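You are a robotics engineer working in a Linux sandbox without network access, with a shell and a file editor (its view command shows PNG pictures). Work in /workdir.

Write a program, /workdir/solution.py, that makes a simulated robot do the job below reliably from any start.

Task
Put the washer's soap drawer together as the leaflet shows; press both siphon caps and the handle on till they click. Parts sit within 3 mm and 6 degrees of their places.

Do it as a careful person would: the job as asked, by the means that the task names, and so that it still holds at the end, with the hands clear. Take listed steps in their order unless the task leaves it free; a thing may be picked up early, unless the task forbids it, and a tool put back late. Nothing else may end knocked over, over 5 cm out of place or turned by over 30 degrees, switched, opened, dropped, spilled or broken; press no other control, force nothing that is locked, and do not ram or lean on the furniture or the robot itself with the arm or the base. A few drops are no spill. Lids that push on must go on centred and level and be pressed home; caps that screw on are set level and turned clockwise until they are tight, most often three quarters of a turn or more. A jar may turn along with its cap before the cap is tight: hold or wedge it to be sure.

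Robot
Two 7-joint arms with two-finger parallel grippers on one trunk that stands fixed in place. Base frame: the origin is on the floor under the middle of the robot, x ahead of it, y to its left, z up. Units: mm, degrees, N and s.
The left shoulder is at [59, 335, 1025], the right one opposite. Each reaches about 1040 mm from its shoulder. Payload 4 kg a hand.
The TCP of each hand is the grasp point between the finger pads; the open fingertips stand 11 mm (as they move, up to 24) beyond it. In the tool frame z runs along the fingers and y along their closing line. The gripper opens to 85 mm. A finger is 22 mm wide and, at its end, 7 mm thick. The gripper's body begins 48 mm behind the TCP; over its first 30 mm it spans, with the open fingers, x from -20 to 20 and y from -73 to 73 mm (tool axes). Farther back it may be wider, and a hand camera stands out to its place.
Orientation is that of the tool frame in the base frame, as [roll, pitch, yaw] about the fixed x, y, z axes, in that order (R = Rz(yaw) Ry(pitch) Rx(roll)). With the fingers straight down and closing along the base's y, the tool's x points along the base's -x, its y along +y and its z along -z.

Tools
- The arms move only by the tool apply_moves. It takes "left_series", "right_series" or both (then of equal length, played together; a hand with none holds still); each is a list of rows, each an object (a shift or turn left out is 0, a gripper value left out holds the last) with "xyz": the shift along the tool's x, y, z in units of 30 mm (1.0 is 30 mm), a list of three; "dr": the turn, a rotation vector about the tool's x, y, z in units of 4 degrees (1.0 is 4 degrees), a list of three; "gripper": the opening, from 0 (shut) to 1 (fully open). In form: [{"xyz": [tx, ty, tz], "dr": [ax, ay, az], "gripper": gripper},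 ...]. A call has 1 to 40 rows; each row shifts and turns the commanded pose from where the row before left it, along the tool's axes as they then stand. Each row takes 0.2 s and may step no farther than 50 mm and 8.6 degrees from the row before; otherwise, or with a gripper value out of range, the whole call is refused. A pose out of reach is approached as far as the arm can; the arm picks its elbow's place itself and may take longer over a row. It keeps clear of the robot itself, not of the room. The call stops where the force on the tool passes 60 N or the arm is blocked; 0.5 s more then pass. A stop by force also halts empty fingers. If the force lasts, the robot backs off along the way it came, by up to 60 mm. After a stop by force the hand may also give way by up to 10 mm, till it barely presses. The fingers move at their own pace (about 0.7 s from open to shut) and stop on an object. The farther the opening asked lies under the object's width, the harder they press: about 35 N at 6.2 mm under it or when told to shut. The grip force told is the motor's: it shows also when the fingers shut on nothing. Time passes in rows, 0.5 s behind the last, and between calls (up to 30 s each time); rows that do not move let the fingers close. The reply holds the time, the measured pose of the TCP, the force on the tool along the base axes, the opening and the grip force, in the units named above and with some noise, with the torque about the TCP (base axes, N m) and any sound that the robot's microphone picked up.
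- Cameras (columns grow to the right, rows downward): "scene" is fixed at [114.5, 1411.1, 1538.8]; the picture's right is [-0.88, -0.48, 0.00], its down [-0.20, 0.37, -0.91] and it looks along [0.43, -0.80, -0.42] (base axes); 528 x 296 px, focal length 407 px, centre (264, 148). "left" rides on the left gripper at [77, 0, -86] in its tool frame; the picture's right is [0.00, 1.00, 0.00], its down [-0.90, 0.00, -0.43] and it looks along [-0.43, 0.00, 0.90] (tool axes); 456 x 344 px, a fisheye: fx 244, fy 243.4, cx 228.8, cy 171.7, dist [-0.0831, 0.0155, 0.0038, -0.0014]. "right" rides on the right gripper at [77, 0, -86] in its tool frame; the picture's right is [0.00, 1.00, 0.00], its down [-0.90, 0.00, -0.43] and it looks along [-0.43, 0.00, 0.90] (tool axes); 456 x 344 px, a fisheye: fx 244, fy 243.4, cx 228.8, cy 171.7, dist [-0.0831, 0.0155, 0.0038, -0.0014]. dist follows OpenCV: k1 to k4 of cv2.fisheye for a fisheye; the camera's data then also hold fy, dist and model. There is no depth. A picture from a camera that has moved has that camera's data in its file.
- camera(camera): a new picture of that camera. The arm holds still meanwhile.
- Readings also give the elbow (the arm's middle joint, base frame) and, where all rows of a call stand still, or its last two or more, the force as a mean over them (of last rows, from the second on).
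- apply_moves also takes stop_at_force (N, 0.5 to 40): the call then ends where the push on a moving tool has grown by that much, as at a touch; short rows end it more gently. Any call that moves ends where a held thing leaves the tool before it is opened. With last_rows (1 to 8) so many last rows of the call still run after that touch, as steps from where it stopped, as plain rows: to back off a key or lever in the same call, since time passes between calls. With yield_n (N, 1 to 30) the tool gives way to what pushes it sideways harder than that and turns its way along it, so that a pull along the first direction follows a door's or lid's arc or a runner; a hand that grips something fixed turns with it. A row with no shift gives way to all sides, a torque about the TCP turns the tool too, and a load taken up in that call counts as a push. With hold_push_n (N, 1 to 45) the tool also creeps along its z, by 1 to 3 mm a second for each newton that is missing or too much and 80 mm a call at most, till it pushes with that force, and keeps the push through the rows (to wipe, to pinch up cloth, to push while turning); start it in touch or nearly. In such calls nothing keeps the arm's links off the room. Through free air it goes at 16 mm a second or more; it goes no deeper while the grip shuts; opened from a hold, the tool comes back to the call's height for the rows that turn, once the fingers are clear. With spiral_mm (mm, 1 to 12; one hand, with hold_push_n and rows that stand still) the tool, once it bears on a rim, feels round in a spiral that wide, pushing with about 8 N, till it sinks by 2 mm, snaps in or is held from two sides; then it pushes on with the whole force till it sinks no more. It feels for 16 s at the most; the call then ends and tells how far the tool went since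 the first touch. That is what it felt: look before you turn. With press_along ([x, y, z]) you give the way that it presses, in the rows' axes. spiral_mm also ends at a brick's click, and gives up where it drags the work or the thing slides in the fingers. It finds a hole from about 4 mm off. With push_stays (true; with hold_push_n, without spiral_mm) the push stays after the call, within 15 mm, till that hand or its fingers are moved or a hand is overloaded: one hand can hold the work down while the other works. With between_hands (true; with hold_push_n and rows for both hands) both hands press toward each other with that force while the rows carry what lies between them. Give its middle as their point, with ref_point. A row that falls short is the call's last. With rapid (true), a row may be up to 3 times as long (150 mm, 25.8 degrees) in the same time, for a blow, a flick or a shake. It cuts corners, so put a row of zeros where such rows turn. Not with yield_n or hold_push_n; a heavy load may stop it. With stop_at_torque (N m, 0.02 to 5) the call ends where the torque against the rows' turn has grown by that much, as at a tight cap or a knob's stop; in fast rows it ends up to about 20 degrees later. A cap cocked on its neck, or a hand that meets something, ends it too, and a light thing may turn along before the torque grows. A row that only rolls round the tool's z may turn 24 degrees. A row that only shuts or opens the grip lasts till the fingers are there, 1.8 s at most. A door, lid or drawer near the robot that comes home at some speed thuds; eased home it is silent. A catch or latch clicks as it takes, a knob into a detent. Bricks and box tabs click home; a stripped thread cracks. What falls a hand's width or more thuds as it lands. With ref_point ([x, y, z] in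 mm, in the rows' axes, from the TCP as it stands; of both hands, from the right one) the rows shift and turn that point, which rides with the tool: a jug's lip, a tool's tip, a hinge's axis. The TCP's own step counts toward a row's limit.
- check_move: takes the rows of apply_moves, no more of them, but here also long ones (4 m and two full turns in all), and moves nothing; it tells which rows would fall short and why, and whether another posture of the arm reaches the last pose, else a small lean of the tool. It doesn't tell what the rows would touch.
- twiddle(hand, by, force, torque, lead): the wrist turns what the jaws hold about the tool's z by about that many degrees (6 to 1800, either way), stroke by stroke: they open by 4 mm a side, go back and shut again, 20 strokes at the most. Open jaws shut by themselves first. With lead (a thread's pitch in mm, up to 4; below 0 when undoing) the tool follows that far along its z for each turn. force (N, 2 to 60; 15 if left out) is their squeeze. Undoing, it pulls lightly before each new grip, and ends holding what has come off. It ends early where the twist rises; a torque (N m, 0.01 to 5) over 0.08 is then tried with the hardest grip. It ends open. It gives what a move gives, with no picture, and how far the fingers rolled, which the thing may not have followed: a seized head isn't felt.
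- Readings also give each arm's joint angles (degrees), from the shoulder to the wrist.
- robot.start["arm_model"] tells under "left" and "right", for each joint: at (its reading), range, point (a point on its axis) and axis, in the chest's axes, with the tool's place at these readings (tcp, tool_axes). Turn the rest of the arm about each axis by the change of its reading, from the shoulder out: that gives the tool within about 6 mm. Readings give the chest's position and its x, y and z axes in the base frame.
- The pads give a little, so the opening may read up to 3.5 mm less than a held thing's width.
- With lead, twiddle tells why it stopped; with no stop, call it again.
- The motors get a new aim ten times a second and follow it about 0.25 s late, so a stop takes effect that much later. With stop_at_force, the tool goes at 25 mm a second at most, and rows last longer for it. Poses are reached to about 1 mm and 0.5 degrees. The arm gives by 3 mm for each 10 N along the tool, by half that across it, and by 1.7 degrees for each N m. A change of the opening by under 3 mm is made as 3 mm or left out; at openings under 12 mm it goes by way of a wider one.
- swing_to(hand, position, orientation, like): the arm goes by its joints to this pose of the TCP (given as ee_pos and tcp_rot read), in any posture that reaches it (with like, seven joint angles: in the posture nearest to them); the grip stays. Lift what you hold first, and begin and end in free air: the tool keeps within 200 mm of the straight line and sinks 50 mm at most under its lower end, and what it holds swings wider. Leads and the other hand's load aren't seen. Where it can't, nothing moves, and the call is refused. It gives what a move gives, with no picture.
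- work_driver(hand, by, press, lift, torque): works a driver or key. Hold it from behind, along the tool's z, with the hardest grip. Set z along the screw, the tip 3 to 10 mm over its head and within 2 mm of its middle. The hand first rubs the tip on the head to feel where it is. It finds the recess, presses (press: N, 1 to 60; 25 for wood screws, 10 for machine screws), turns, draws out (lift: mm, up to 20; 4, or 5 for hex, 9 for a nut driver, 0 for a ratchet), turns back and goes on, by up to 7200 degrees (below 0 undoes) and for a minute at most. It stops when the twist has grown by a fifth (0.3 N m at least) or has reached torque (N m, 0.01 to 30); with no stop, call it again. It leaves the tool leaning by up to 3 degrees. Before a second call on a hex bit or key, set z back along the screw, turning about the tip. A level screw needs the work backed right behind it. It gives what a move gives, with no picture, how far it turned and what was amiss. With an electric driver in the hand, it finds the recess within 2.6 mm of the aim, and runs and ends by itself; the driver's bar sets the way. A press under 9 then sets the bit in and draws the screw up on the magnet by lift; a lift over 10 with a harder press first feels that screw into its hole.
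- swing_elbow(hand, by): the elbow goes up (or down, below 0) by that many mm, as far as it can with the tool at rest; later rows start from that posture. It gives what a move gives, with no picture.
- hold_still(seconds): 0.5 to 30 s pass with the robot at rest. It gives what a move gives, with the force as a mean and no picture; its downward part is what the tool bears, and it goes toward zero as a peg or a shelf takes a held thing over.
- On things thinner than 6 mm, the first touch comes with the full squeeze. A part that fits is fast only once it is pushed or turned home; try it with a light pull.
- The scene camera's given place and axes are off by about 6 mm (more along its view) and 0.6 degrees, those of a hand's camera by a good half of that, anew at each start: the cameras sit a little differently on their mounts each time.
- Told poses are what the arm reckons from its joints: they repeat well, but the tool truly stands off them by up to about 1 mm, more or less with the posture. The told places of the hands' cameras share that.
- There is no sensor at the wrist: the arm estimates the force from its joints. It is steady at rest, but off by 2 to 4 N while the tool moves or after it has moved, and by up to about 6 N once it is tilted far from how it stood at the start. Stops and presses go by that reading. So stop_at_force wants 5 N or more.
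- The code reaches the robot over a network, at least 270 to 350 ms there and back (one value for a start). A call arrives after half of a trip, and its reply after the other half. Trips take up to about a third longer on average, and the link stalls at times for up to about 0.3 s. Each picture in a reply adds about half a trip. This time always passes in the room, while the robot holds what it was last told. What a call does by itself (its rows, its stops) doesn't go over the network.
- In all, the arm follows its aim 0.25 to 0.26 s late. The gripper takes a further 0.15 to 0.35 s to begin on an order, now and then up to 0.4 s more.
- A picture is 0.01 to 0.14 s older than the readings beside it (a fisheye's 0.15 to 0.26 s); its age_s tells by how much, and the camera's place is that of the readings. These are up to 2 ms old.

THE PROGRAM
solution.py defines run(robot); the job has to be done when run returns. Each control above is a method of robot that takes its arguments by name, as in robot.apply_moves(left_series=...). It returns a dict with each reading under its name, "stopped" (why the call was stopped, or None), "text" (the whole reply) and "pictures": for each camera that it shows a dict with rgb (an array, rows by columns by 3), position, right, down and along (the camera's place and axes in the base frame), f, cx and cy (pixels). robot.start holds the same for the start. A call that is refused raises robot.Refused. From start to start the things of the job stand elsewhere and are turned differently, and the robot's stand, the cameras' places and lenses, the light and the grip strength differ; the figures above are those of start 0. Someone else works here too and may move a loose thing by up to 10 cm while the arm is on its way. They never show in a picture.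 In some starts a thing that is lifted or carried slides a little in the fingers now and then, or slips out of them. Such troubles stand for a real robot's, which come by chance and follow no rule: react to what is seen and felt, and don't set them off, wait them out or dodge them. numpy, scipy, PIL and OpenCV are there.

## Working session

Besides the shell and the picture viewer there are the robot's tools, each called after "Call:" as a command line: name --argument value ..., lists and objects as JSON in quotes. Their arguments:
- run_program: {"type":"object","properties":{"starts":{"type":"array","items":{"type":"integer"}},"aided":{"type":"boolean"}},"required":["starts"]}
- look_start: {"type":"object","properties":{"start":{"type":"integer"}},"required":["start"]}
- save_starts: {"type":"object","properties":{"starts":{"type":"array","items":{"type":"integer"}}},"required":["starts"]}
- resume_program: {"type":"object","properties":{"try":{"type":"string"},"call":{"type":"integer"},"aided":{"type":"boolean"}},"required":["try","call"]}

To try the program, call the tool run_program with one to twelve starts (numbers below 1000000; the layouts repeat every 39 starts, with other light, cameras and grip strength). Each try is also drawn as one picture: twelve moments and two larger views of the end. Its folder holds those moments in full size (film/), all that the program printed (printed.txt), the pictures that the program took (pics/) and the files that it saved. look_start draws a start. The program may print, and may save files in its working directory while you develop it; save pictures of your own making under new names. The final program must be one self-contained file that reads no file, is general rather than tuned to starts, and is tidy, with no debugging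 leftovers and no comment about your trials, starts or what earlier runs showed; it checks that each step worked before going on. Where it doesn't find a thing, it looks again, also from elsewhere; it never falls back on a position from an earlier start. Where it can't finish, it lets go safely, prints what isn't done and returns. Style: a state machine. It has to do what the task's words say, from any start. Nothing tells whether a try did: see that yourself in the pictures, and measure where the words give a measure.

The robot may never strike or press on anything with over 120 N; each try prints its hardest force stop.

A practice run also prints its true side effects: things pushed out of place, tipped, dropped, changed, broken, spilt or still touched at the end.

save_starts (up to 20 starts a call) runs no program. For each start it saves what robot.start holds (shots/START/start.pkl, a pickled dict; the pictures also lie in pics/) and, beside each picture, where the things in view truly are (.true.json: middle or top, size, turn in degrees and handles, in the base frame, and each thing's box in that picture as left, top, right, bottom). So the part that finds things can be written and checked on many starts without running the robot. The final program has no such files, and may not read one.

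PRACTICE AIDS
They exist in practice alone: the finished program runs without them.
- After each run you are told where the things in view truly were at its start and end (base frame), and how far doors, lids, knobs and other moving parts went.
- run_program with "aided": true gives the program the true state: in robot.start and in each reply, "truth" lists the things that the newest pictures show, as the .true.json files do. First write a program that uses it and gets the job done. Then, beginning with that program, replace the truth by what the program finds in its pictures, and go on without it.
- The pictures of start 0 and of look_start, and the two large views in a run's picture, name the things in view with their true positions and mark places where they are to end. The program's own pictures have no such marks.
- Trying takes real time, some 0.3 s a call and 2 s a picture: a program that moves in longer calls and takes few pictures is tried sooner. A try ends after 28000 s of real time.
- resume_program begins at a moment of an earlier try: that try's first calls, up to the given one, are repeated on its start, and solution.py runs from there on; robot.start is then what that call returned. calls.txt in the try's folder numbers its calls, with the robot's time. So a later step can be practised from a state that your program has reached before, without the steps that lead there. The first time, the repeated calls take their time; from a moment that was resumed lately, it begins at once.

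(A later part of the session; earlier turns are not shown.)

Call:
run_program --starts '[0,1,2,3,7,12,13,17,22,25,26,28]' --aided true

```text
start 0: the program ran to its end; ended at 2046 s after 796 calls; force stops 0; side effects: none; picture: runs/022_start0/film.png
truly, at the start (base frame, mm): long divider middle [528.0, 80.0, 785.0], turned -90.0 degrees; short divider middle [713.0, -110.0, 784.0], turned -90.0 degrees; gel flap middle [713.0, -190.0, 784.0], turned -90.0 degrees; sieve middle [613.0, -110.0, 784.0], turned -90.0 degrees; short divider middle [613.0, -190.0, 784.0], turned -90.0 degrees; softener cover middle [526.0, 282.0, 763.0], turned -107.0 degrees; front panel middle [678.0, 400.0, 790.0], turned 180.0 degrees; siphon cap middle [507.0, -72.0, 761.0], turned 44.0 degrees; siphon cap middle [785.0, -229.0, 756.0], turned -40.0 degrees; drawer handle middle [720.0, 464.0, 751.0], turned 160.0 degrees; soap drawer job board middle [628.0, 100.0, 752.0], turned -90.0 degrees; soap drawer shell middle [683.0, 84.0, 778.0], turned -90.0 degrees
truly, at the end (base frame, mm): long divider middle [683.0, 79.0, 789.0], turned -90.0 degrees; short divider middle [649.0, 99.0, 788.0], turned -90.0 degrees; gel flap middle [717.0, 119.0, 788.0], turned -89.0 degrees; sieve middle [717.0, -6.0, 788.0], turned -90.0 degrees; short divider middle [650.0, 29.0, 788.0], turned 90.0 degrees; softener cover middle [648.0, 149.0, 813.0], turned -90.0 degrees; front panel middle [683.0, 208.0, 790.0], turned -180.0 degrees; drawer handle middle [682.0, 234.0, 758.0], turned -180.0 degrees
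aim: the siphon cap left the fingers
aim: the siphon cap left the fingers
aim: the siphon cap left the fingers
check: the handle is not seen in its place
choose_grip: there is no way to take the handle
choose_grip: there is no way to take the handle
choose_grip: there is no way to take the handle
choose_grip: there is no way to take the handle
choose_grip: there is no way to take the handle
choose_grip: there is no way to take the handle
choose_grip: there is no way to take the handle
choose_grip: there is no way to take the handle
choose_grip: there is no way to take the handle
Not done: handle

start 1: the program ran to its end; ended at 1695 s after 688 calls; force stops 0; side effects: none; picture: runs/022_start1/film.png
truly, at the start (base frame, mm): long divider middle [528.0, -70.0, 785.0], turned -90.0 degrees; short divider middle [713.0, -260.0, 784.0], turned -90.0 degrees; gel flap middle [713.0, -340.0, 784.0], turned -90.0 degrees; sieve middle [613.0, -260.0, 784.0], turned -90.0 degrees; short divider middle [613.0, -340.0, 784.0], turned -90.0 degrees; softener cover middle [543.0, 149.0, 763.0], turned -144.0 degrees; front panel middle [678.0, 250.0, 790.0], turned 180.0 degrees; siphon cap middle [568.0, 19.0, 761.0], turned -14.0 degrees; siphon cap middle [636.0, -417.0, 751.0], turned 21.0 degrees; drawer handle middle [737.0, 159.0, 758.0], turned 94.0 degrees; soap drawer job board middle [628.0, -50.0, 752.0], turned -90.0 degrees; soap drawer shell middle [683.0, -66.0, 778.0], turned -90.0 degrees
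truly, at the end (base frame, mm): long divider middle [683.0, -71.0, 789.0], turned -90.0 degrees; short divider middle [650.0, -52.0, 788.0], turned -90.0 degrees; gel flap middle [718.0, -31.0, 788.0], turned -90.0 degrees; sieve middle [717.0, -156.0, 788.0], turned -91.0 degrees; short divider middle [649.0, -121.0, 788.0], turned -90.0 degrees; softener cover middle [650.0, -3.0, 813.0], turned -90.0 degrees; front panel middle [684.0, 58.0, 790.0], turned 180.0 degrees; drawer handle middle [685.0, 84.0, 758.0], turned -180.0 degrees
set_down: the siphon cap left the fingers
set_down: it found no way there; nothing moved
aim: the short divider left the fingers
check: the handle is not seen in its place
check: the handle is not seen in its place
choose_grip: there is no way to take the handle
choose_grip: there is no way to take the handle
choose_grip: there is no way to take the handle
choose_grip: there is no way to take the handle
choose_grip: there is no way to take the handle
choose_grip: there is no way to take the handle
choose_grip: there is no way to take the handle
choose_grip: there is no way to take the handle
Not done: handle

start 2: the program ran to its end; ended at 1543 s after 614 calls; force stops 0; side effects: none; picture: runs/022_start2/film.png
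truly, at the start (base frame, mm): long divider middle [528.0, -70.0, 785.0], turned -90.0 degrees; short divider middle [713.0, -260.0, 784.0], turned -90.0 degrees; gel flap middle [713.0, -340.0, 784.0], turned -90.0 degrees; sieve middle [613.0, -260.0, 784.0], turned -90.0 degrees; short divider middle [613.0, -340.0, 784.0], turned -90.0 degrees; softener cover middle [533.0, 176.0, 763.0], turned -90.0 degrees; front panel middle [678.0, 250.0, 790.0], turned 180.0 degrees; siphon cap middle [560.0, -289.0, 761.0], turned -13.0 degrees; siphon cap middle [498.0, -422.0, 751.0], turned -52.0 degrees; drawer handle middle [729.0, 304.0, 753.0], turned -13.0 degrees; soap drawer shell middle [683.0, -66.0, 778.0], turned -90.0 degrees; soap drawer job board middle [628.0, -50.0, 752.0], turned -90.0 degrees; soap drawer leaflet middle [885.0, -50.0, 873.0], turned -90.0 degrees
truly, at the end (base frame, mm): long divider middle [684.0, -75.0, 789.0], turned -90.0 degrees; short divider middle [651.0, -55.0, 788.0], turned -90.0 degrees; gel flap middle [719.0, -35.0, 788.0], turned -90.0 degrees; sieve middle [717.0, -161.0, 788.0], turned -91.0 degrees; short divider middle [650.0, -125.0, 788.0], turned -90.0 degrees; softener cover middle [651.0, -5.0, 813.0], turned -90.0 degrees; front panel middle [685.0, 53.0, 790.0], turned 180.0 degrees; drawer handle middle [685.0, 79.0, 758.0], turned -1.0 degrees
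check: the handle is not seen in its place
check: the handle is not seen in its place
choose_grip: there is no way to take the handle
choose_grip: there is no way to take the handle
choose_grip: there is no way to take the handle
choose_grip: there is no way to take the handle
choose_grip: there is no way to take the handle
choose_grip: there is no way to take the handle
choose_grip: there is no way to take the handle
choose_grip: there is no way to take the handle
Not done: handle

start 3: the program ran to its end; ended at 1226 s after 520 calls; force stops 0; side effects: none; picture: runs/022_start3/film.png
truly, at the start (base frame, mm): long divider middle [528.0, -20.0, 785.0], turned -90.0 degrees; short divider middle [713.0, -210.0, 784.0], turned -90.0 degrees; gel flap middle [713.0, -290.0, 784.0], turned -90.0 degrees; sieve middle [613.0, -210.0, 784.0], turned -90.0 degrees; short divider middle [613.0, -290.0, 784.0], turned -90.0 degrees; softener cover middle [539.0, 190.0, 763.0], turned 68.0 degrees; front panel middle [678.0, 300.0, 790.0], turned 180.0 degrees; siphon cap middle [619.0, -360.0, 751.0], turned 2.0 degrees; siphon cap middle [673.0, -242.0, 761.0], turned -2.0 degrees; drawer handle middle [528.0, 344.0, 757.0], turned -167.0 degrees; soap drawer job board middle [628.0, 0.0, 752.0], turned -90.0 degrees; soap drawer shell middle [683.0, -16.0, 778.0], turned -90.0 degrees
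truly, at the end (base frame, mm): long divider middle [683.0, -21.0, 789.0], turned -90.0 degrees; short divider middle [649.0, -1.0, 788.0], turned -90.0 degrees; gel flap middle [717.0, 20.0, 788.0], turned -90.0 degrees; sieve middle [717.0, -106.0, 788.0], turned -90.0 degrees; short divider middle [649.0, -71.0, 788.0], turned -90.0 degrees; softener cover middle [649.0, 48.0, 813.0], turned -90.0 degrees; front panel middle [683.0, 108.0, 790.0], turned -180.0 degrees; siphon cap middle [649.0, -36.0, 775.0], turned -146.0 degrees; siphon cap middle [649.0, 29.0, 775.0], turned -59.0 degrees; drawer handle middle [683.0, 127.0, 795.0], turned -180.0 degrees
set_down: the siphon cap left the fingers
The drawer is put together.

start 7: the program ran to its end; ended at 1091 s after 457 calls; force stops 0; side effects: none; picture: runs/022_start7/film.png
truly, at the start (base frame, mm): long divider middle [478.0, -70.0, 785.0], turned -90.0 degrees; short divider middle [663.0, -260.0, 784.0], turned -90.0 degrees; gel flap middle [663.0, -340.0, 784.0], turned -90.0 degrees; sieve middle [563.0, -260.0, 784.0], turned -90.0 degrees; short divider middle [563.0, -340.0, 784.0], turned -90.0 degrees; softener cover middle [521.0, 134.0, 763.0], turned 103.0 degrees; front panel middle [628.0, 250.0, 790.0], turned 180.0 degrees; siphon cap middle [599.0, -420.0, 751.0], turned -110.0 degrees; siphon cap middle [691.0, -413.0, 751.0], turned -9.0 degrees; drawer handle middle [525.0, -64.0, 758.0], turned -101.0 degrees; soap drawer shell middle [633.0, -66.0, 778.0], turned -90.0 degrees; soap drawer job board middle [578.0, -50.0, 752.0], turned -90.0 degrees; soap drawer leaflet middle [837.0, -71.0, 873.0], turned -92.0 degrees
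truly, at the end (base frame, mm): long divider middle [633.0, -72.0, 789.0], turned -90.0 degrees; short divider middle [599.0, -52.0, 788.0], turned -90.0 degrees; gel flap middle [667.0, -32.0, 788.0], turned -90.0 degrees; sieve middle [667.0, -157.0, 788.0], turned -89.0 degrees; short divider middle [599.0, -121.0, 788.0], turned -90.0 degrees; softener cover middle [600.0, -2.0, 813.0], turned -90.0 degrees; front panel middle [633.0, 58.0, 790.0], turned -180.0 degrees; siphon cap middle [599.0, -86.0, 775.0], turned 6.0 degrees; siphon cap middle [599.0, -21.0, 775.0], turned -15.0 degrees; drawer handle middle [633.0, 76.0, 795.0], turned -180.0 degrees
set_down: it found no way there; nothing moved
reach: the sieve is not where it was
aim: the handle is not plain to see in the fingers
The drawer is put together.

start 12: the program ran to its end; ended at 2264 s after 892 calls; force stops 0; side effects: none; picture: runs/022_start12/film.png
truly, at the start (base frame, mm): long divider middle [378.0, 30.0, 785.0], turned -90.0 degrees; short divider middle [563.0, -160.0, 784.0], turned -90.0 degrees; gel flap middle [563.0, -240.0, 784.0], turned -90.0 degrees; sieve middle [463.0, -160.0, 784.0], turned -90.0 degrees; short divider middle [463.0, -240.0, 784.0], turned -90.0 degrees; softener cover middle [371.0, 378.0, 761.0], turned -178.0 degrees; front panel middle [528.0, 350.0, 790.0], turned 180.0 degrees; siphon cap middle [430.0, 165.0, 761.0], turned -85.0 degrees; siphon cap middle [427.0, -200.0, 761.0], turned -119.0 degrees; drawer handle middle [492.0, 271.0, 758.0], turned -139.0 degrees; soap drawer shell middle [533.0, 34.0, 778.0], turned -90.0 degrees; soap drawer job board middle [478.0, 50.0, 752.0], turned -90.0 degrees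; soap drawer leaflet middle [735.0, 50.0, 873.0], turned -90.0 degrees
truly, at the end (base frame, mm): long divider middle [532.0, 25.0, 789.0], turned -90.0 degrees; short divider middle [498.0, 45.0, 788.0], turned -90.0 degrees; gel flap middle [567.0, 65.0, 788.0], turned 90.0 degrees; sieve middle [566.0, -59.0, 788.0], turned -91.0 degrees; short divider middle [498.0, -25.0, 788.0], turned -90.0 degrees; softener cover middle [498.0, 95.0, 813.0], turned -90.0 degrees; front panel middle [533.0, 153.0, 790.0], turned 180.0 degrees; siphon cap middle [498.0, 75.0, 775.0], turned -24.0 degrees; siphon cap middle [498.0, 10.0, 775.0], turned -39.0 degrees; drawer handle middle [534.0, 179.0, 762.0], turned 180.0 degrees
set_down: the siphon cap left the fingers
check: the handle is not seen in its place
take_stock: the handle is nowhere to be seen
take_stock: the handle is nowhere to be seen
take_stock: the handle is nowhere to be seen
take_stock: the handle is nowhere to be seen
take_stock: the handle is nowhere to be seen
take_stock: the handle is nowhere to be seen
take_stock: the handle is nowhere to be seen
take_stock: the handle is nowhere to be seen
take_stock: the handle is nowhere to be seen
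Not done: handle

start 13: the program ran to its end; ended at 1709 s after 687 calls; force stops 0; side effects: none; picture: runs/022_start13/film.png
truly, at the start (base frame, mm): long divider middle [428.0, -20.0, 785.0], turned -90.0 degrees; short divider middle [613.0, -210.0, 784.0], turned -90.0 degrees; gel flap middle [613.0, -290.0, 784.0], turned -90.0 degrees; sieve middle [513.0, -210.0, 784.0], turned -90.0 degrees; short divider middle [513.0, -290.0, 784.0], turned -90.0 degrees; softener cover middle [453.0, 210.0, 763.0], turned -179.0 degrees; front panel middle [578.0, 300.0, 790.0], turned 180.0 degrees; siphon cap middle [398.0, -332.0, 761.0], turned -41.0 degrees; siphon cap middle [485.0, -85.0, 761.0], turned -33.0 degrees; drawer handle middle [588.0, 210.0, 770.0], turned 0.0 degrees; soap drawer shell middle [583.0, -16.0, 778.0], turned -90.0 degrees; soap drawer job board middle [528.0, 0.0, 752.0], turned -90.0 degrees; soap drawer leaflet middle [785.0, 0.0, 873.0], turned -90.0 degrees
truly, at the end (base frame, mm): long divider middle [585.0, -21.0, 789.0], turned -90.0 degrees; short divider middle [551.0, -1.0, 788.0], turned -90.0 degrees; gel flap middle [618.0, 19.0, 788.0], turned -90.0 degrees; sieve middle [619.0, -106.0, 788.0], turned -90.0 degrees; short divider middle [551.0, -71.0, 788.0], turned -90.0 degrees; softener cover middle [550.0, 49.0, 813.0], turned -90.0 degrees; front panel middle [584.0, 108.0, 790.0], turned -180.0 degrees; siphon cap middle [550.0, 29.0, 775.0], turned 17.0 degrees; siphon cap middle [550.0, -36.0, 775.0], turned 177.0 degrees; drawer handle middle [584.0, 127.0, 795.0], turned 0.0 degrees
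take: the short divider left the fingers
set_down: the handle left the fingers
The drawer is put together.

start 17: the program ran to its end; ended at 1522 s after 619 calls; force stops 0; side effects: none; picture: runs/022_start17/film.png
truly, at the start (base frame, mm): long divider middle [478.0, -70.0, 785.0], turned -90.0 degrees; short divider middle [663.0, -260.0, 784.0], turned -90.0 degrees; gel flap middle [663.0, -340.0, 784.0], turned -90.0 degrees; sieve middle [563.0, -260.0, 784.0], turned -90.0 degrees; short divider middle [563.0, -340.0, 784.0], turned -90.0 degrees; softener cover middle [469.0, 159.0, 763.0], turned -99.0 degrees; front panel middle [628.0, 250.0, 790.0], turned 180.0 degrees; siphon cap middle [582.0, -406.0, 756.0], turned -135.0 degrees; siphon cap middle [532.0, -170.0, 761.0], turned 90.0 degrees; drawer handle middle [598.0, 155.0, 767.0], turned 64.0 degrees; soap drawer shell middle [633.0, -66.0, 778.0], turned -90.0 degrees; soap drawer job board middle [578.0, -50.0, 752.0], turned -90.0 degrees
truly, at the end (base frame, mm): long divider middle [634.0, -71.0, 789.0], turned -90.0 degrees; short divider middle [600.0, -51.0, 788.0], turned -90.0 degrees; gel flap middle [668.0, -32.0, 788.0], turned -90.0 degrees; sieve middle [668.0, -156.0, 788.0], turned -90.0 degrees; short divider middle [600.0, -121.0, 788.0], turned -90.0 degrees; softener cover middle [601.0, -1.0, 813.0], turned -90.0 degrees; front panel middle [634.0, 58.0, 790.0], turned 180.0 degrees; siphon cap middle [600.0, -86.0, 775.0], turned 164.0 degrees; siphon cap middle [600.0, -21.0, 775.0], turned -131.0 degrees; drawer handle middle [634.0, 76.0, 795.0], turned 0.0 degrees
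set_down: the siphon cap left the fingers
set_down: the siphon cap left the fingers
check: the siphon cap is not seen in its place
fit: the long divider does not go in
aim: the softener cover left the fingers
The drawer is put together.

start 22: the program ran to its end; ended at 1100 s after 472 calls; force stops 0; side effects: none; picture: runs/022_start22/film.png
truly, at the start (base frame, mm): long divider middle [378.0, -70.0, 785.0], turned -90.0 degrees; short divider middle [563.0, -260.0, 784.0], turned -90.0 degrees; gel flap middle [563.0, -340.0, 784.0], turned -90.0 degrees; sieve middle [463.0, -260.0, 784.0], turned -90.0 degrees; short divider middle [463.0, -340.0, 784.0], turned -90.0 degrees; softener cover middle [378.0, 100.0, 763.0], turned 8.0 degrees; front panel middle [528.0, 250.0, 790.0], turned 180.0 degrees; siphon cap middle [553.0, -389.0, 761.0], turned -90.0 degrees; siphon cap middle [450.0, -405.0, 756.0], turned -63.0 degrees; drawer handle middle [415.0, -58.0, 758.0], turned -85.0 degrees; soap drawer shell middle [533.0, -66.0, 778.0], turned -90.0 degrees; soap drawer job board middle [478.0, -50.0, 752.0], turned -90.0 degrees; soap drawer leaflet middle [735.0, -50.0, 873.0], turned -90.0 degrees
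truly, at the end (base frame, mm): long divider middle [534.0, -71.0, 789.0], turned -90.0 degrees; short divider middle [500.0, -51.0, 788.0], turned -90.0 degrees; gel flap middle [568.0, -31.0, 788.0], turned -90.0 degrees; sieve middle [568.0, -156.0, 788.0], turned -90.0 degrees; short divider middle [500.0, -122.0, 788.0], turned -90.0 degrees; softener cover middle [500.0, -1.0, 813.0], turned -90.0 degrees; front panel middle [534.0, 58.0, 790.0], turned -180.0 degrees; siphon cap middle [500.0, -86.0, 775.0], turned 90.0 degrees; drawer handle middle [534.0, 76.0, 795.0], turned -180.0 degrees
check: the short divider is not seen in its place
fit: the sieve does not go in
The drawer is put together.

start 25: the program ran to its end; ended at 1014 s after 433 calls; force stops 0; side effects: none; picture: runs/022_start25/film.png
truly, at the start (base frame, mm): long divider middle [428.0, 30.0, 785.0], turned -90.0 degrees; short divider middle [613.0, -160.0, 784.0], turned -90.0 degrees; gel flap middle [613.0, -240.0, 784.0], turned -90.0 degrees; sieve middle [513.0, -160.0, 784.0], turned -90.0 degrees; short divider middle [513.0, -240.0, 784.0], turned -90.0 degrees; softener cover middle [412.0, 244.0, 763.0], turned 94.0 degrees; front panel middle [578.0, 350.0, 790.0], turned 180.0 degrees; siphon cap middle [468.0, 48.0, 761.0], turned 21.0 degrees; siphon cap middle [417.0, -283.0, 760.0], turned -8.0 degrees; drawer handle middle [540.0, 230.0, 761.0], turned 10.0 degrees; soap drawer shell middle [583.0, 34.0, 778.0], turned -90.0 degrees; soap drawer job board middle [528.0, 50.0, 752.0], turned -90.0 degrees; soap drawer leaflet middle [784.0, 64.0, 873.0], turned -91.0 degrees
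truly, at the end (base frame, mm): long divider middle [583.0, 30.0, 789.0], turned -90.0 degrees; short divider middle [549.0, 49.0, 788.0], turned -90.0 degrees; gel flap middle [655.0, -155.0, 757.0], turned 0.0 degrees; sieve middle [617.0, -55.0, 788.0], turned -90.0 degrees; short divider middle [550.0, -20.0, 788.0], turned -89.0 degrees; softener cover middle [412.0, 244.0, 763.0], turned 94.0 degrees; front panel middle [578.0, 350.0, 790.0], turned 180.0 degrees; siphon cap middle [549.0, 79.0, 775.0], turned 134.0 degrees; siphon cap middle [549.0, 14.0, 775.0], turned 101.0 degrees; drawer handle middle [540.0, 230.0, 761.0], turned 10.0 degrees
check: the siphon cap is not seen in its place
aim: the gel flap left the fingers
take: the fingers did not get hold of the gel flap
choose_grip: there is no way to take the gel flap
choose_grip: there is no way to take the gel flap
take: the fingers did not get hold of the gel flap
choose_grip: there is no way to take the gel flap
choose_grip: there is no way to take the gel flap
choose_grip: there is no way to take the gel flap
choose_grip: there is no way to take the gel flap
choose_grip: there is no way to take the gel flap
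Not done: gel flap, softener cover, front panel, handle

start 26: the program ran to its end; ended at 1270 s after 522 calls; force stops 0; side effects: none; picture: runs/022_start26/film.png
truly, at the start (base frame, mm): long divider middle [378.0, 30.0, 785.0], turned -90.0 degrees; short divider middle [563.0, -160.0, 784.0], turned -90.0 degrees; gel flap middle [563.0, -240.0, 784.0], turned -90.0 degrees; sieve middle [463.0, -160.0, 784.0], turned -90.0 degrees; short divider middle [463.0, -240.0, 784.0], turned -90.0 degrees; softener cover middle [422.0, 286.0, 763.0], turned 9.0 degrees; front panel middle [528.0, 350.0, 790.0], turned 180.0 degrees; siphon cap middle [574.0, -287.0, 761.0], turned 27.0 degrees; siphon cap middle [693.0, -230.0, 751.0], turned -28.0 degrees; drawer handle middle [556.0, 265.0, 767.0], turned 56.0 degrees; soap drawer shell middle [533.0, 34.0, 778.0], turned -90.0 degrees; soap drawer job board middle [478.0, 50.0, 752.0], turned -90.0 degrees; soap drawer leaflet middle [735.0, 50.0, 873.0], turned -90.0 degrees
truly, at the end (base frame, mm): long divider middle [532.0, 29.0, 789.0], turned -90.0 degrees; short divider middle [498.0, 49.0, 788.0], turned 90.0 degrees; gel flap middle [566.0, 69.0, 788.0], turned 90.0 degrees; sieve middle [566.0, -56.0, 788.0], turned -90.0 degrees; short divider middle [498.0, -21.0, 788.0], turned 90.0 degrees; softener cover middle [498.0, 99.0, 813.0], turned -90.0 degrees; front panel middle [533.0, 158.0, 790.0], turned -180.0 degrees; siphon cap middle [499.0, 14.0, 775.0], turned 57.0 degrees; siphon cap middle [499.0, 79.0, 775.0], turned 78.0 degrees; drawer handle middle [533.0, 177.0, 795.0], turned -180.0 degrees
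aim: the handle is not plain to see in the fingers
The drawer is put together.

start 28: the program ran to its end; ended at 1964 s after 809 calls; force stops 0; side effects: none; picture: runs/022_start28/film.png
truly, at the start (base frame, mm): long divider middle [428.0, -20.0, 785.0], turned -90.0 degrees; short divider middle [613.0, -210.0, 784.0], turned -90.0 degrees; gel flap middle [613.0, -290.0, 784.0], turned -90.0 degrees; sieve middle [513.0, -210.0, 784.0], turned -90.0 degrees; short divider middle [513.0, -290.0, 784.0], turned -90.0 degrees; softener cover middle [433.0, 226.0, 763.0], turned -90.0 degrees; front panel middle [578.0, 300.0, 790.0], turned 180.0 degrees; siphon cap middle [512.0, -374.0, 751.0], turned -47.0 degrees; siphon cap middle [598.0, -331.0, 761.0], turned 20.0 degrees; drawer handle middle [561.0, 230.0, 761.0], turned -174.0 degrees; soap drawer shell middle [583.0, -16.0, 778.0], turned -90.0 degrees; soap drawer job board middle [528.0, 0.0, 752.0], turned -90.0 degrees; soap drawer leaflet middle [792.0, -2.0, 873.0], turned -91.0 degrees
truly, at the end (base frame, mm): long divider middle [584.0, -26.0, 789.0], turned -90.0 degrees; short divider middle [550.0, -6.0, 788.0], turned -90.0 degrees; gel flap middle [618.0, 14.0, 788.0], turned -90.0 degrees; sieve middle [617.0, -110.0, 788.0], turned -91.0 degrees; short divider middle [550.0, -75.0, 788.0], turned -90.0 degrees; softener cover middle [550.0, 43.0, 813.0], turned -90.0 degrees; front panel middle [583.0, 102.0, 790.0], turned 180.0 degrees; siphon cap middle [550.0, -41.0, 775.0], turned 105.0 degrees; siphon cap middle [550.0, 24.0, 775.0], turned 38.0 degrees; drawer handle middle [580.0, 128.0, 762.0], turned 180.0 degrees
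take: the long divider left the fingers
fit: the long divider does not go in
check: the handle is not seen in its place
take_stock: the handle is nowhere to be seen
take_stock: the handle is nowhere to be seen
take_stock: the handle is nowhere to be seen
take_stock: the handle is nowhere to be seen
take_stock: the handle is nowhere to be seen
take_stock: the handle is nowhere to be seen
take_stock: the handle is nowhere to be seen
take_stock: the handle is nowhere to be seen
take_stock: the handle is nowhere to be seen
Not done: handle
```

```bash
cd /workdir/dev; for s in 0 1 2 12 28; do echo "#### $s"; sed 's/head pan, tilt: \[[^]]*\]\( | \)\?//; s/\.0\([],]\)/\1/g; s/the force on the tool changed by as much as was asked.*/FORCE/; s/{.hold_push.*}/SPIRAL/; s/; the commanded.*//' ../runs/022_start$s/log.txt | sed -n '/== aim .handle/,/not seen in/p' | grep -v "^== \(choose_part\|size_up\|done\|let_go\|recover\|choose_grip\|take\|set_down\|release\)\|short" | cut -c1-190 | head -14; done
```

```text
#### 0
== aim [handle] t=1777 cpu=216 views=134 call=707
  gauge handle 0.61 moved [-1.3, -1.4, -0.4, -1.5, 0.2, 0.7] to place [-1.5, -0.4, 18.9, -0.7, -0, 1] shell [-0, 2.1, 0.4, 0, 0, -0.1] [-0.3, 0.1, -0.4] [134, 135]
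== fit [handle] t=1792 cpu=223 views=136 call=714
   call l 3  F [2, 0, -1] open 14.1 35.5 [0.1, 1.5, 12.4, 0.2, -0.2, 0.4] 
   call l 3  F [1, -0, -0] open 14.1 34.9 [0.3, 0.3, 12.2, 0, -0.2, -0.3] 
   call l 7 {'stop_at_force': 12} F [2, 2, -1] open 14.1 34.8 [-0.2, -0, 5.7, 0.1, -0.3, -0.2] 
   call l 4 {'stop_at_force': 14} F [2, 3, -0] open 14.1 34.4 [0.3, -0.3, 1.3, 0, -0.1, -0.2] 
== press [handle] t=1806 cpu=223 views=136 call=718
   call l 3  F [2, 5, -0] open 14.1 34.7 [0.3, -0.2, 0.9, 0.2, -0.2, -0.2] 
   call l 3  F [3, 8, -0] open 14.1 34.7 [-0.1, -0.2, 0.2, -0.1, -0.1, -0.1] heard: snap
   call l 3  F [3, 1, -1] open 14.1 34.3 [-0, -0.2, 0.2, -0.1, -0.1, -0.2] 
   call l 3  F [2, 3, -0] open 17.2 0.0  heard: pop
== check [handle] t=1818 cpu=223 views=136 call=725
  gauge handle 0.24 moved [1.9, -2, -1.2, -7.6, -1.4, -3.7] to place [2, -1.6, -0.7, -7.7, -1.3, -3.6] shell [-0, -0, -0, 0, 0, 0.1] [2.1, -7.7, 37] [136, 137]
#### 1
== aim [handle] t=1246 cpu=162 views=100 call=534
  gauge handle 0.53 moved [-0.5, -0.5, -0.7, -0.3, 0.4, -0.5] to place [-0.4, -0.8, 18.8, 0.2, 0.5, -0.6] shell [-0.3, 1.1, 0.5, 0, 0, 0.1] [0.2, -0.7, -0.5] [100, 101]
== fit [handle] t=1262 cpu=169 views=102 call=541
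   call l 3  F [-0, -0, 0] open 14.0 33.2 [-0.1, -0.2, 12.2, 0.2, 0, -0.1] 
   call l 7 {'stop_at_force': 12} F [-1, 0, -0] open 14.0 32.3 [0.2, -0.3, 5.4, 0.2, 0, -0.2] 
   call l 4 {'stop_at_force': 14} F [-2, 3, 1] open 14.0 32.8 [1.1, -0.1, 1.5, 0.3, 0, -0.3] 
== press [handle] t=1274 cpu=169 views=102 call=544
   call l 3  F [-2, 6, 1] open 14.0 33.2 [0.9, -0.1, 1.3, 0.4, 0, -0.3] 
   call l 3  F [-4, 10, 2] open 14.0 33.1 [0.7, -0.2, 0.5, 0.6, 0, -0.1] heard: snap
   call l 3  F [-0, 1, -1] open 14.0 32.6 [0.9, -0.3, 1, 0.5, 0.1, -0.2] 
   call l 3  F [0, 4, 3] open 17.6 0.1  heard: pop
== check [handle] t=1286 cpu=169 views=102 call=551
  gauge handle 0.2 moved [0.4, -0.1, -0.8, 5.7, -0.9, -1.7] to place [0.2, 0.1, -0.5, 5.7, -0.9, -1.7] shell [0.1, -0.4, 0.1, 0, 0, -0] [-6.4, -36.1, 38.6] [102, 103]
!! check: the handle is not seen in its place
#### 2
== aim [handle] t=1090 cpu=135 views=93 call=454
  gauge handle 0.52 moved [-0.8, 0.6, -0.3, 0.2, 1, 2.2] to place [-1.7, 0.5, 18.5, 1.6, 0.8, 2.5] shell [-0.1, 1.9, 0, 0, -0, -0] [0.1, -1.1, 1] [93, 94]
== fit [handle] t=1106 cpu=143 views=95 call=460
   call l 3  F [-1, 0, -2] open 14.0 38.7 [-0, 0.4, 12.5, 0.3, 0.2, 0] 
   call l 7 {'stop_at_force': 12} F [-1, 3, 0] open 14.0 39.3 [-0.6, 0.7, 5.5, 0.4, 0.3, 0.1] 
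   call l 4 {'stop_at_force': 14} F [-1, 7, 1] open 14.0 39.1 [0.7, 0.5, 3.7, 0.7, -0.2, 0.2] 
== press [handle] t=1118 cpu=143 views=95 call=463
   call l 3  F [-4, 11, 2] open 14.0 38.4 [0.9, 0.6, 3.4, 1, -0.5, 0.2] 
   call l 3  F [-2, 13, 2] open 14.0 38.5 [0.7, 0.5, 3.1, 1.3, -0.9, 0.1] 
   call l 3  F [-5, 16, 2] open 14.0 38.4 [0.7, 0.5, 3, 1.5, -0.9, 0.2] 
   call l 3  F [-4, 19, 3] open 14.0 38.6 [0.6, 0.7, 2.5, 1.6, -1.6, 0.1] 
   call l 3  F [-5, 22, 2] open 14.0 38.8 [0.6, 0.7, 2.3, 1.9, -1.6, 0.1] 
   call l 3  F [-1, 22, 1] open 14.4 38.4 [0.8, 0.6, 0.4, 2.1, -2, 0] 
   call l 3  F [-2, 22, 3] open 14.4 39.1 [1.3, 0.4, -2.7, 2.1, -2, 0] 
#### 12
== aim [handle] t=1182 cpu=130 views=92 call=497
  gauge handle 0.65 moved [-0.9, -1.6, -0.1, -3.2, -0.1, -0.7] to place [0.3, -2.6, 18.2, -2.7, -0.1, -1.1] shell [-0.4, 0.1, 0.4, 0, -0, 0.1] [0.4, 1, 1.3] [92, 93]
== fit [handle] t=1195 cpu=137 views=94 call=503
   call l 3  F [-1, 1, 1] open 14.1 37.7 [-0, -0.5, 12, -0.2, -0.1, -0.1] 
   call l 7 {'stop_at_force': 12} F [-1, 2, 2] open 14.1 38.4 [0.2, -0.6, 4.6, -0.3, -0.1, -0.1] 
   call l 4 {'stop_at_force': 14} F [-2, 5, 1] open 14.1 37.7 [0.7, -0.9, 1, -0.3, -0.1, -0.1] 
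== press [handle] t=1207 cpu=137 views=94 call=506
   call l 3  F [-2, 6, 1] open 14.1 37.7 [0.9, -1, -0.4, -0.1, -0.2, -0.1] 
   call l 3  F [-3, 11, 2] open 14.1 37.7 [0.9, -1, -0.5, -0.1, -0.2, -0.1] 
   call l 3  F [-2, 14, 1] open 14.1 38.4 [1, -1, -0.5, -0.1, -0.4, -0.1] 
   call l 3  F [-4, 19, 5] open 14.1 38.1 [1.1, -1, -0.4, 0.2, -0.4, -0] 
   call l 3  F [-2, 22, 3] open 14.1 37.4 [1, -1.5, -0.5, 0.3, -0.5, -0] 
   call l 3  F [-2, 25, 4] open 14.1 37.6 [1.1, -2.2, -0.8, 0.4, -0.6, -0] 
   call l 3  F [-1, 25, 4] open 14.1 37.8 [1.4, -3.3, -4.7, 0.3, -0.5, 0.1] 
#### 28
== aim [handle] t=966 cpu=99 views=82 call=422
  gauge handle 0.6 moved [-0.8, -0.3, 0.3, -0.1, 0.6, 2.3] to place [-1.1, -0.1, 18.8, 0.3, 0.9, 2.2] shell [-0, -0.3, 0.6, -0, -0, -0] [-0.7, 0.1, 0.1] [82, 83]
== fit [handle] t=978 cpu=107 views=84 call=428
   call l 3  F [-1, -1, -4] open 14.4 28.3 [-0.1, 0.3, 12.2, -0, 0.3, -0.1] 
   call l 7 {'stop_at_force': 12} F [-0, 2, -3] open 14.4 28.3 [-0.1, 0.7, 6.9, 0.2, 0.2, -0] 
   call l 4 {'stop_at_force': 14} F [-3, 8, -1] open 14.4 28.9 [0.2, 0.6, 6.7, 0.6, 0.1, 0.1] 
   call l 3 SPIRAL F [0, 0, -1] open 14.4 29.0 [0.4, 1, 1.7, 1.3, -0.7, 0.7] stopped in row 3 (left hand): it sank and bears again, or is held from two sides
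== press [handle] t=999 cpu=107 views=84 call=432
   call l 3  F [0, 4, -1] open 14.4 28.8 [0.3, 1.1, 1.1, 1.5, -0.8, 0.7] 
   call l 3  F [-2, 7, -0] open 14.4 28.9 [0.5, 1.2, 1.1, 1.6, -0.9, 0.8] 
   call l 3  F [-1, 11, 0] open 14.4 28.7 [0.5, 1.2, 1, 1.6, -1.1, 0.7] 
   call l 3  F [-2, 14, -0] open 14.4 28.9 [0.6, 1, 0.9, 1.7, -1.1, 0.8] 
   call l 3  F [-0, 18, -0] open 14.4 28.3 [0.6, 1, 1, 2, -1.3, 0.7] 
   call l 3  F [-1, 20, 2] open 14.4 28.8 [0.6, 0.8, -0.4, 2.2, -1, 0.8] 
```

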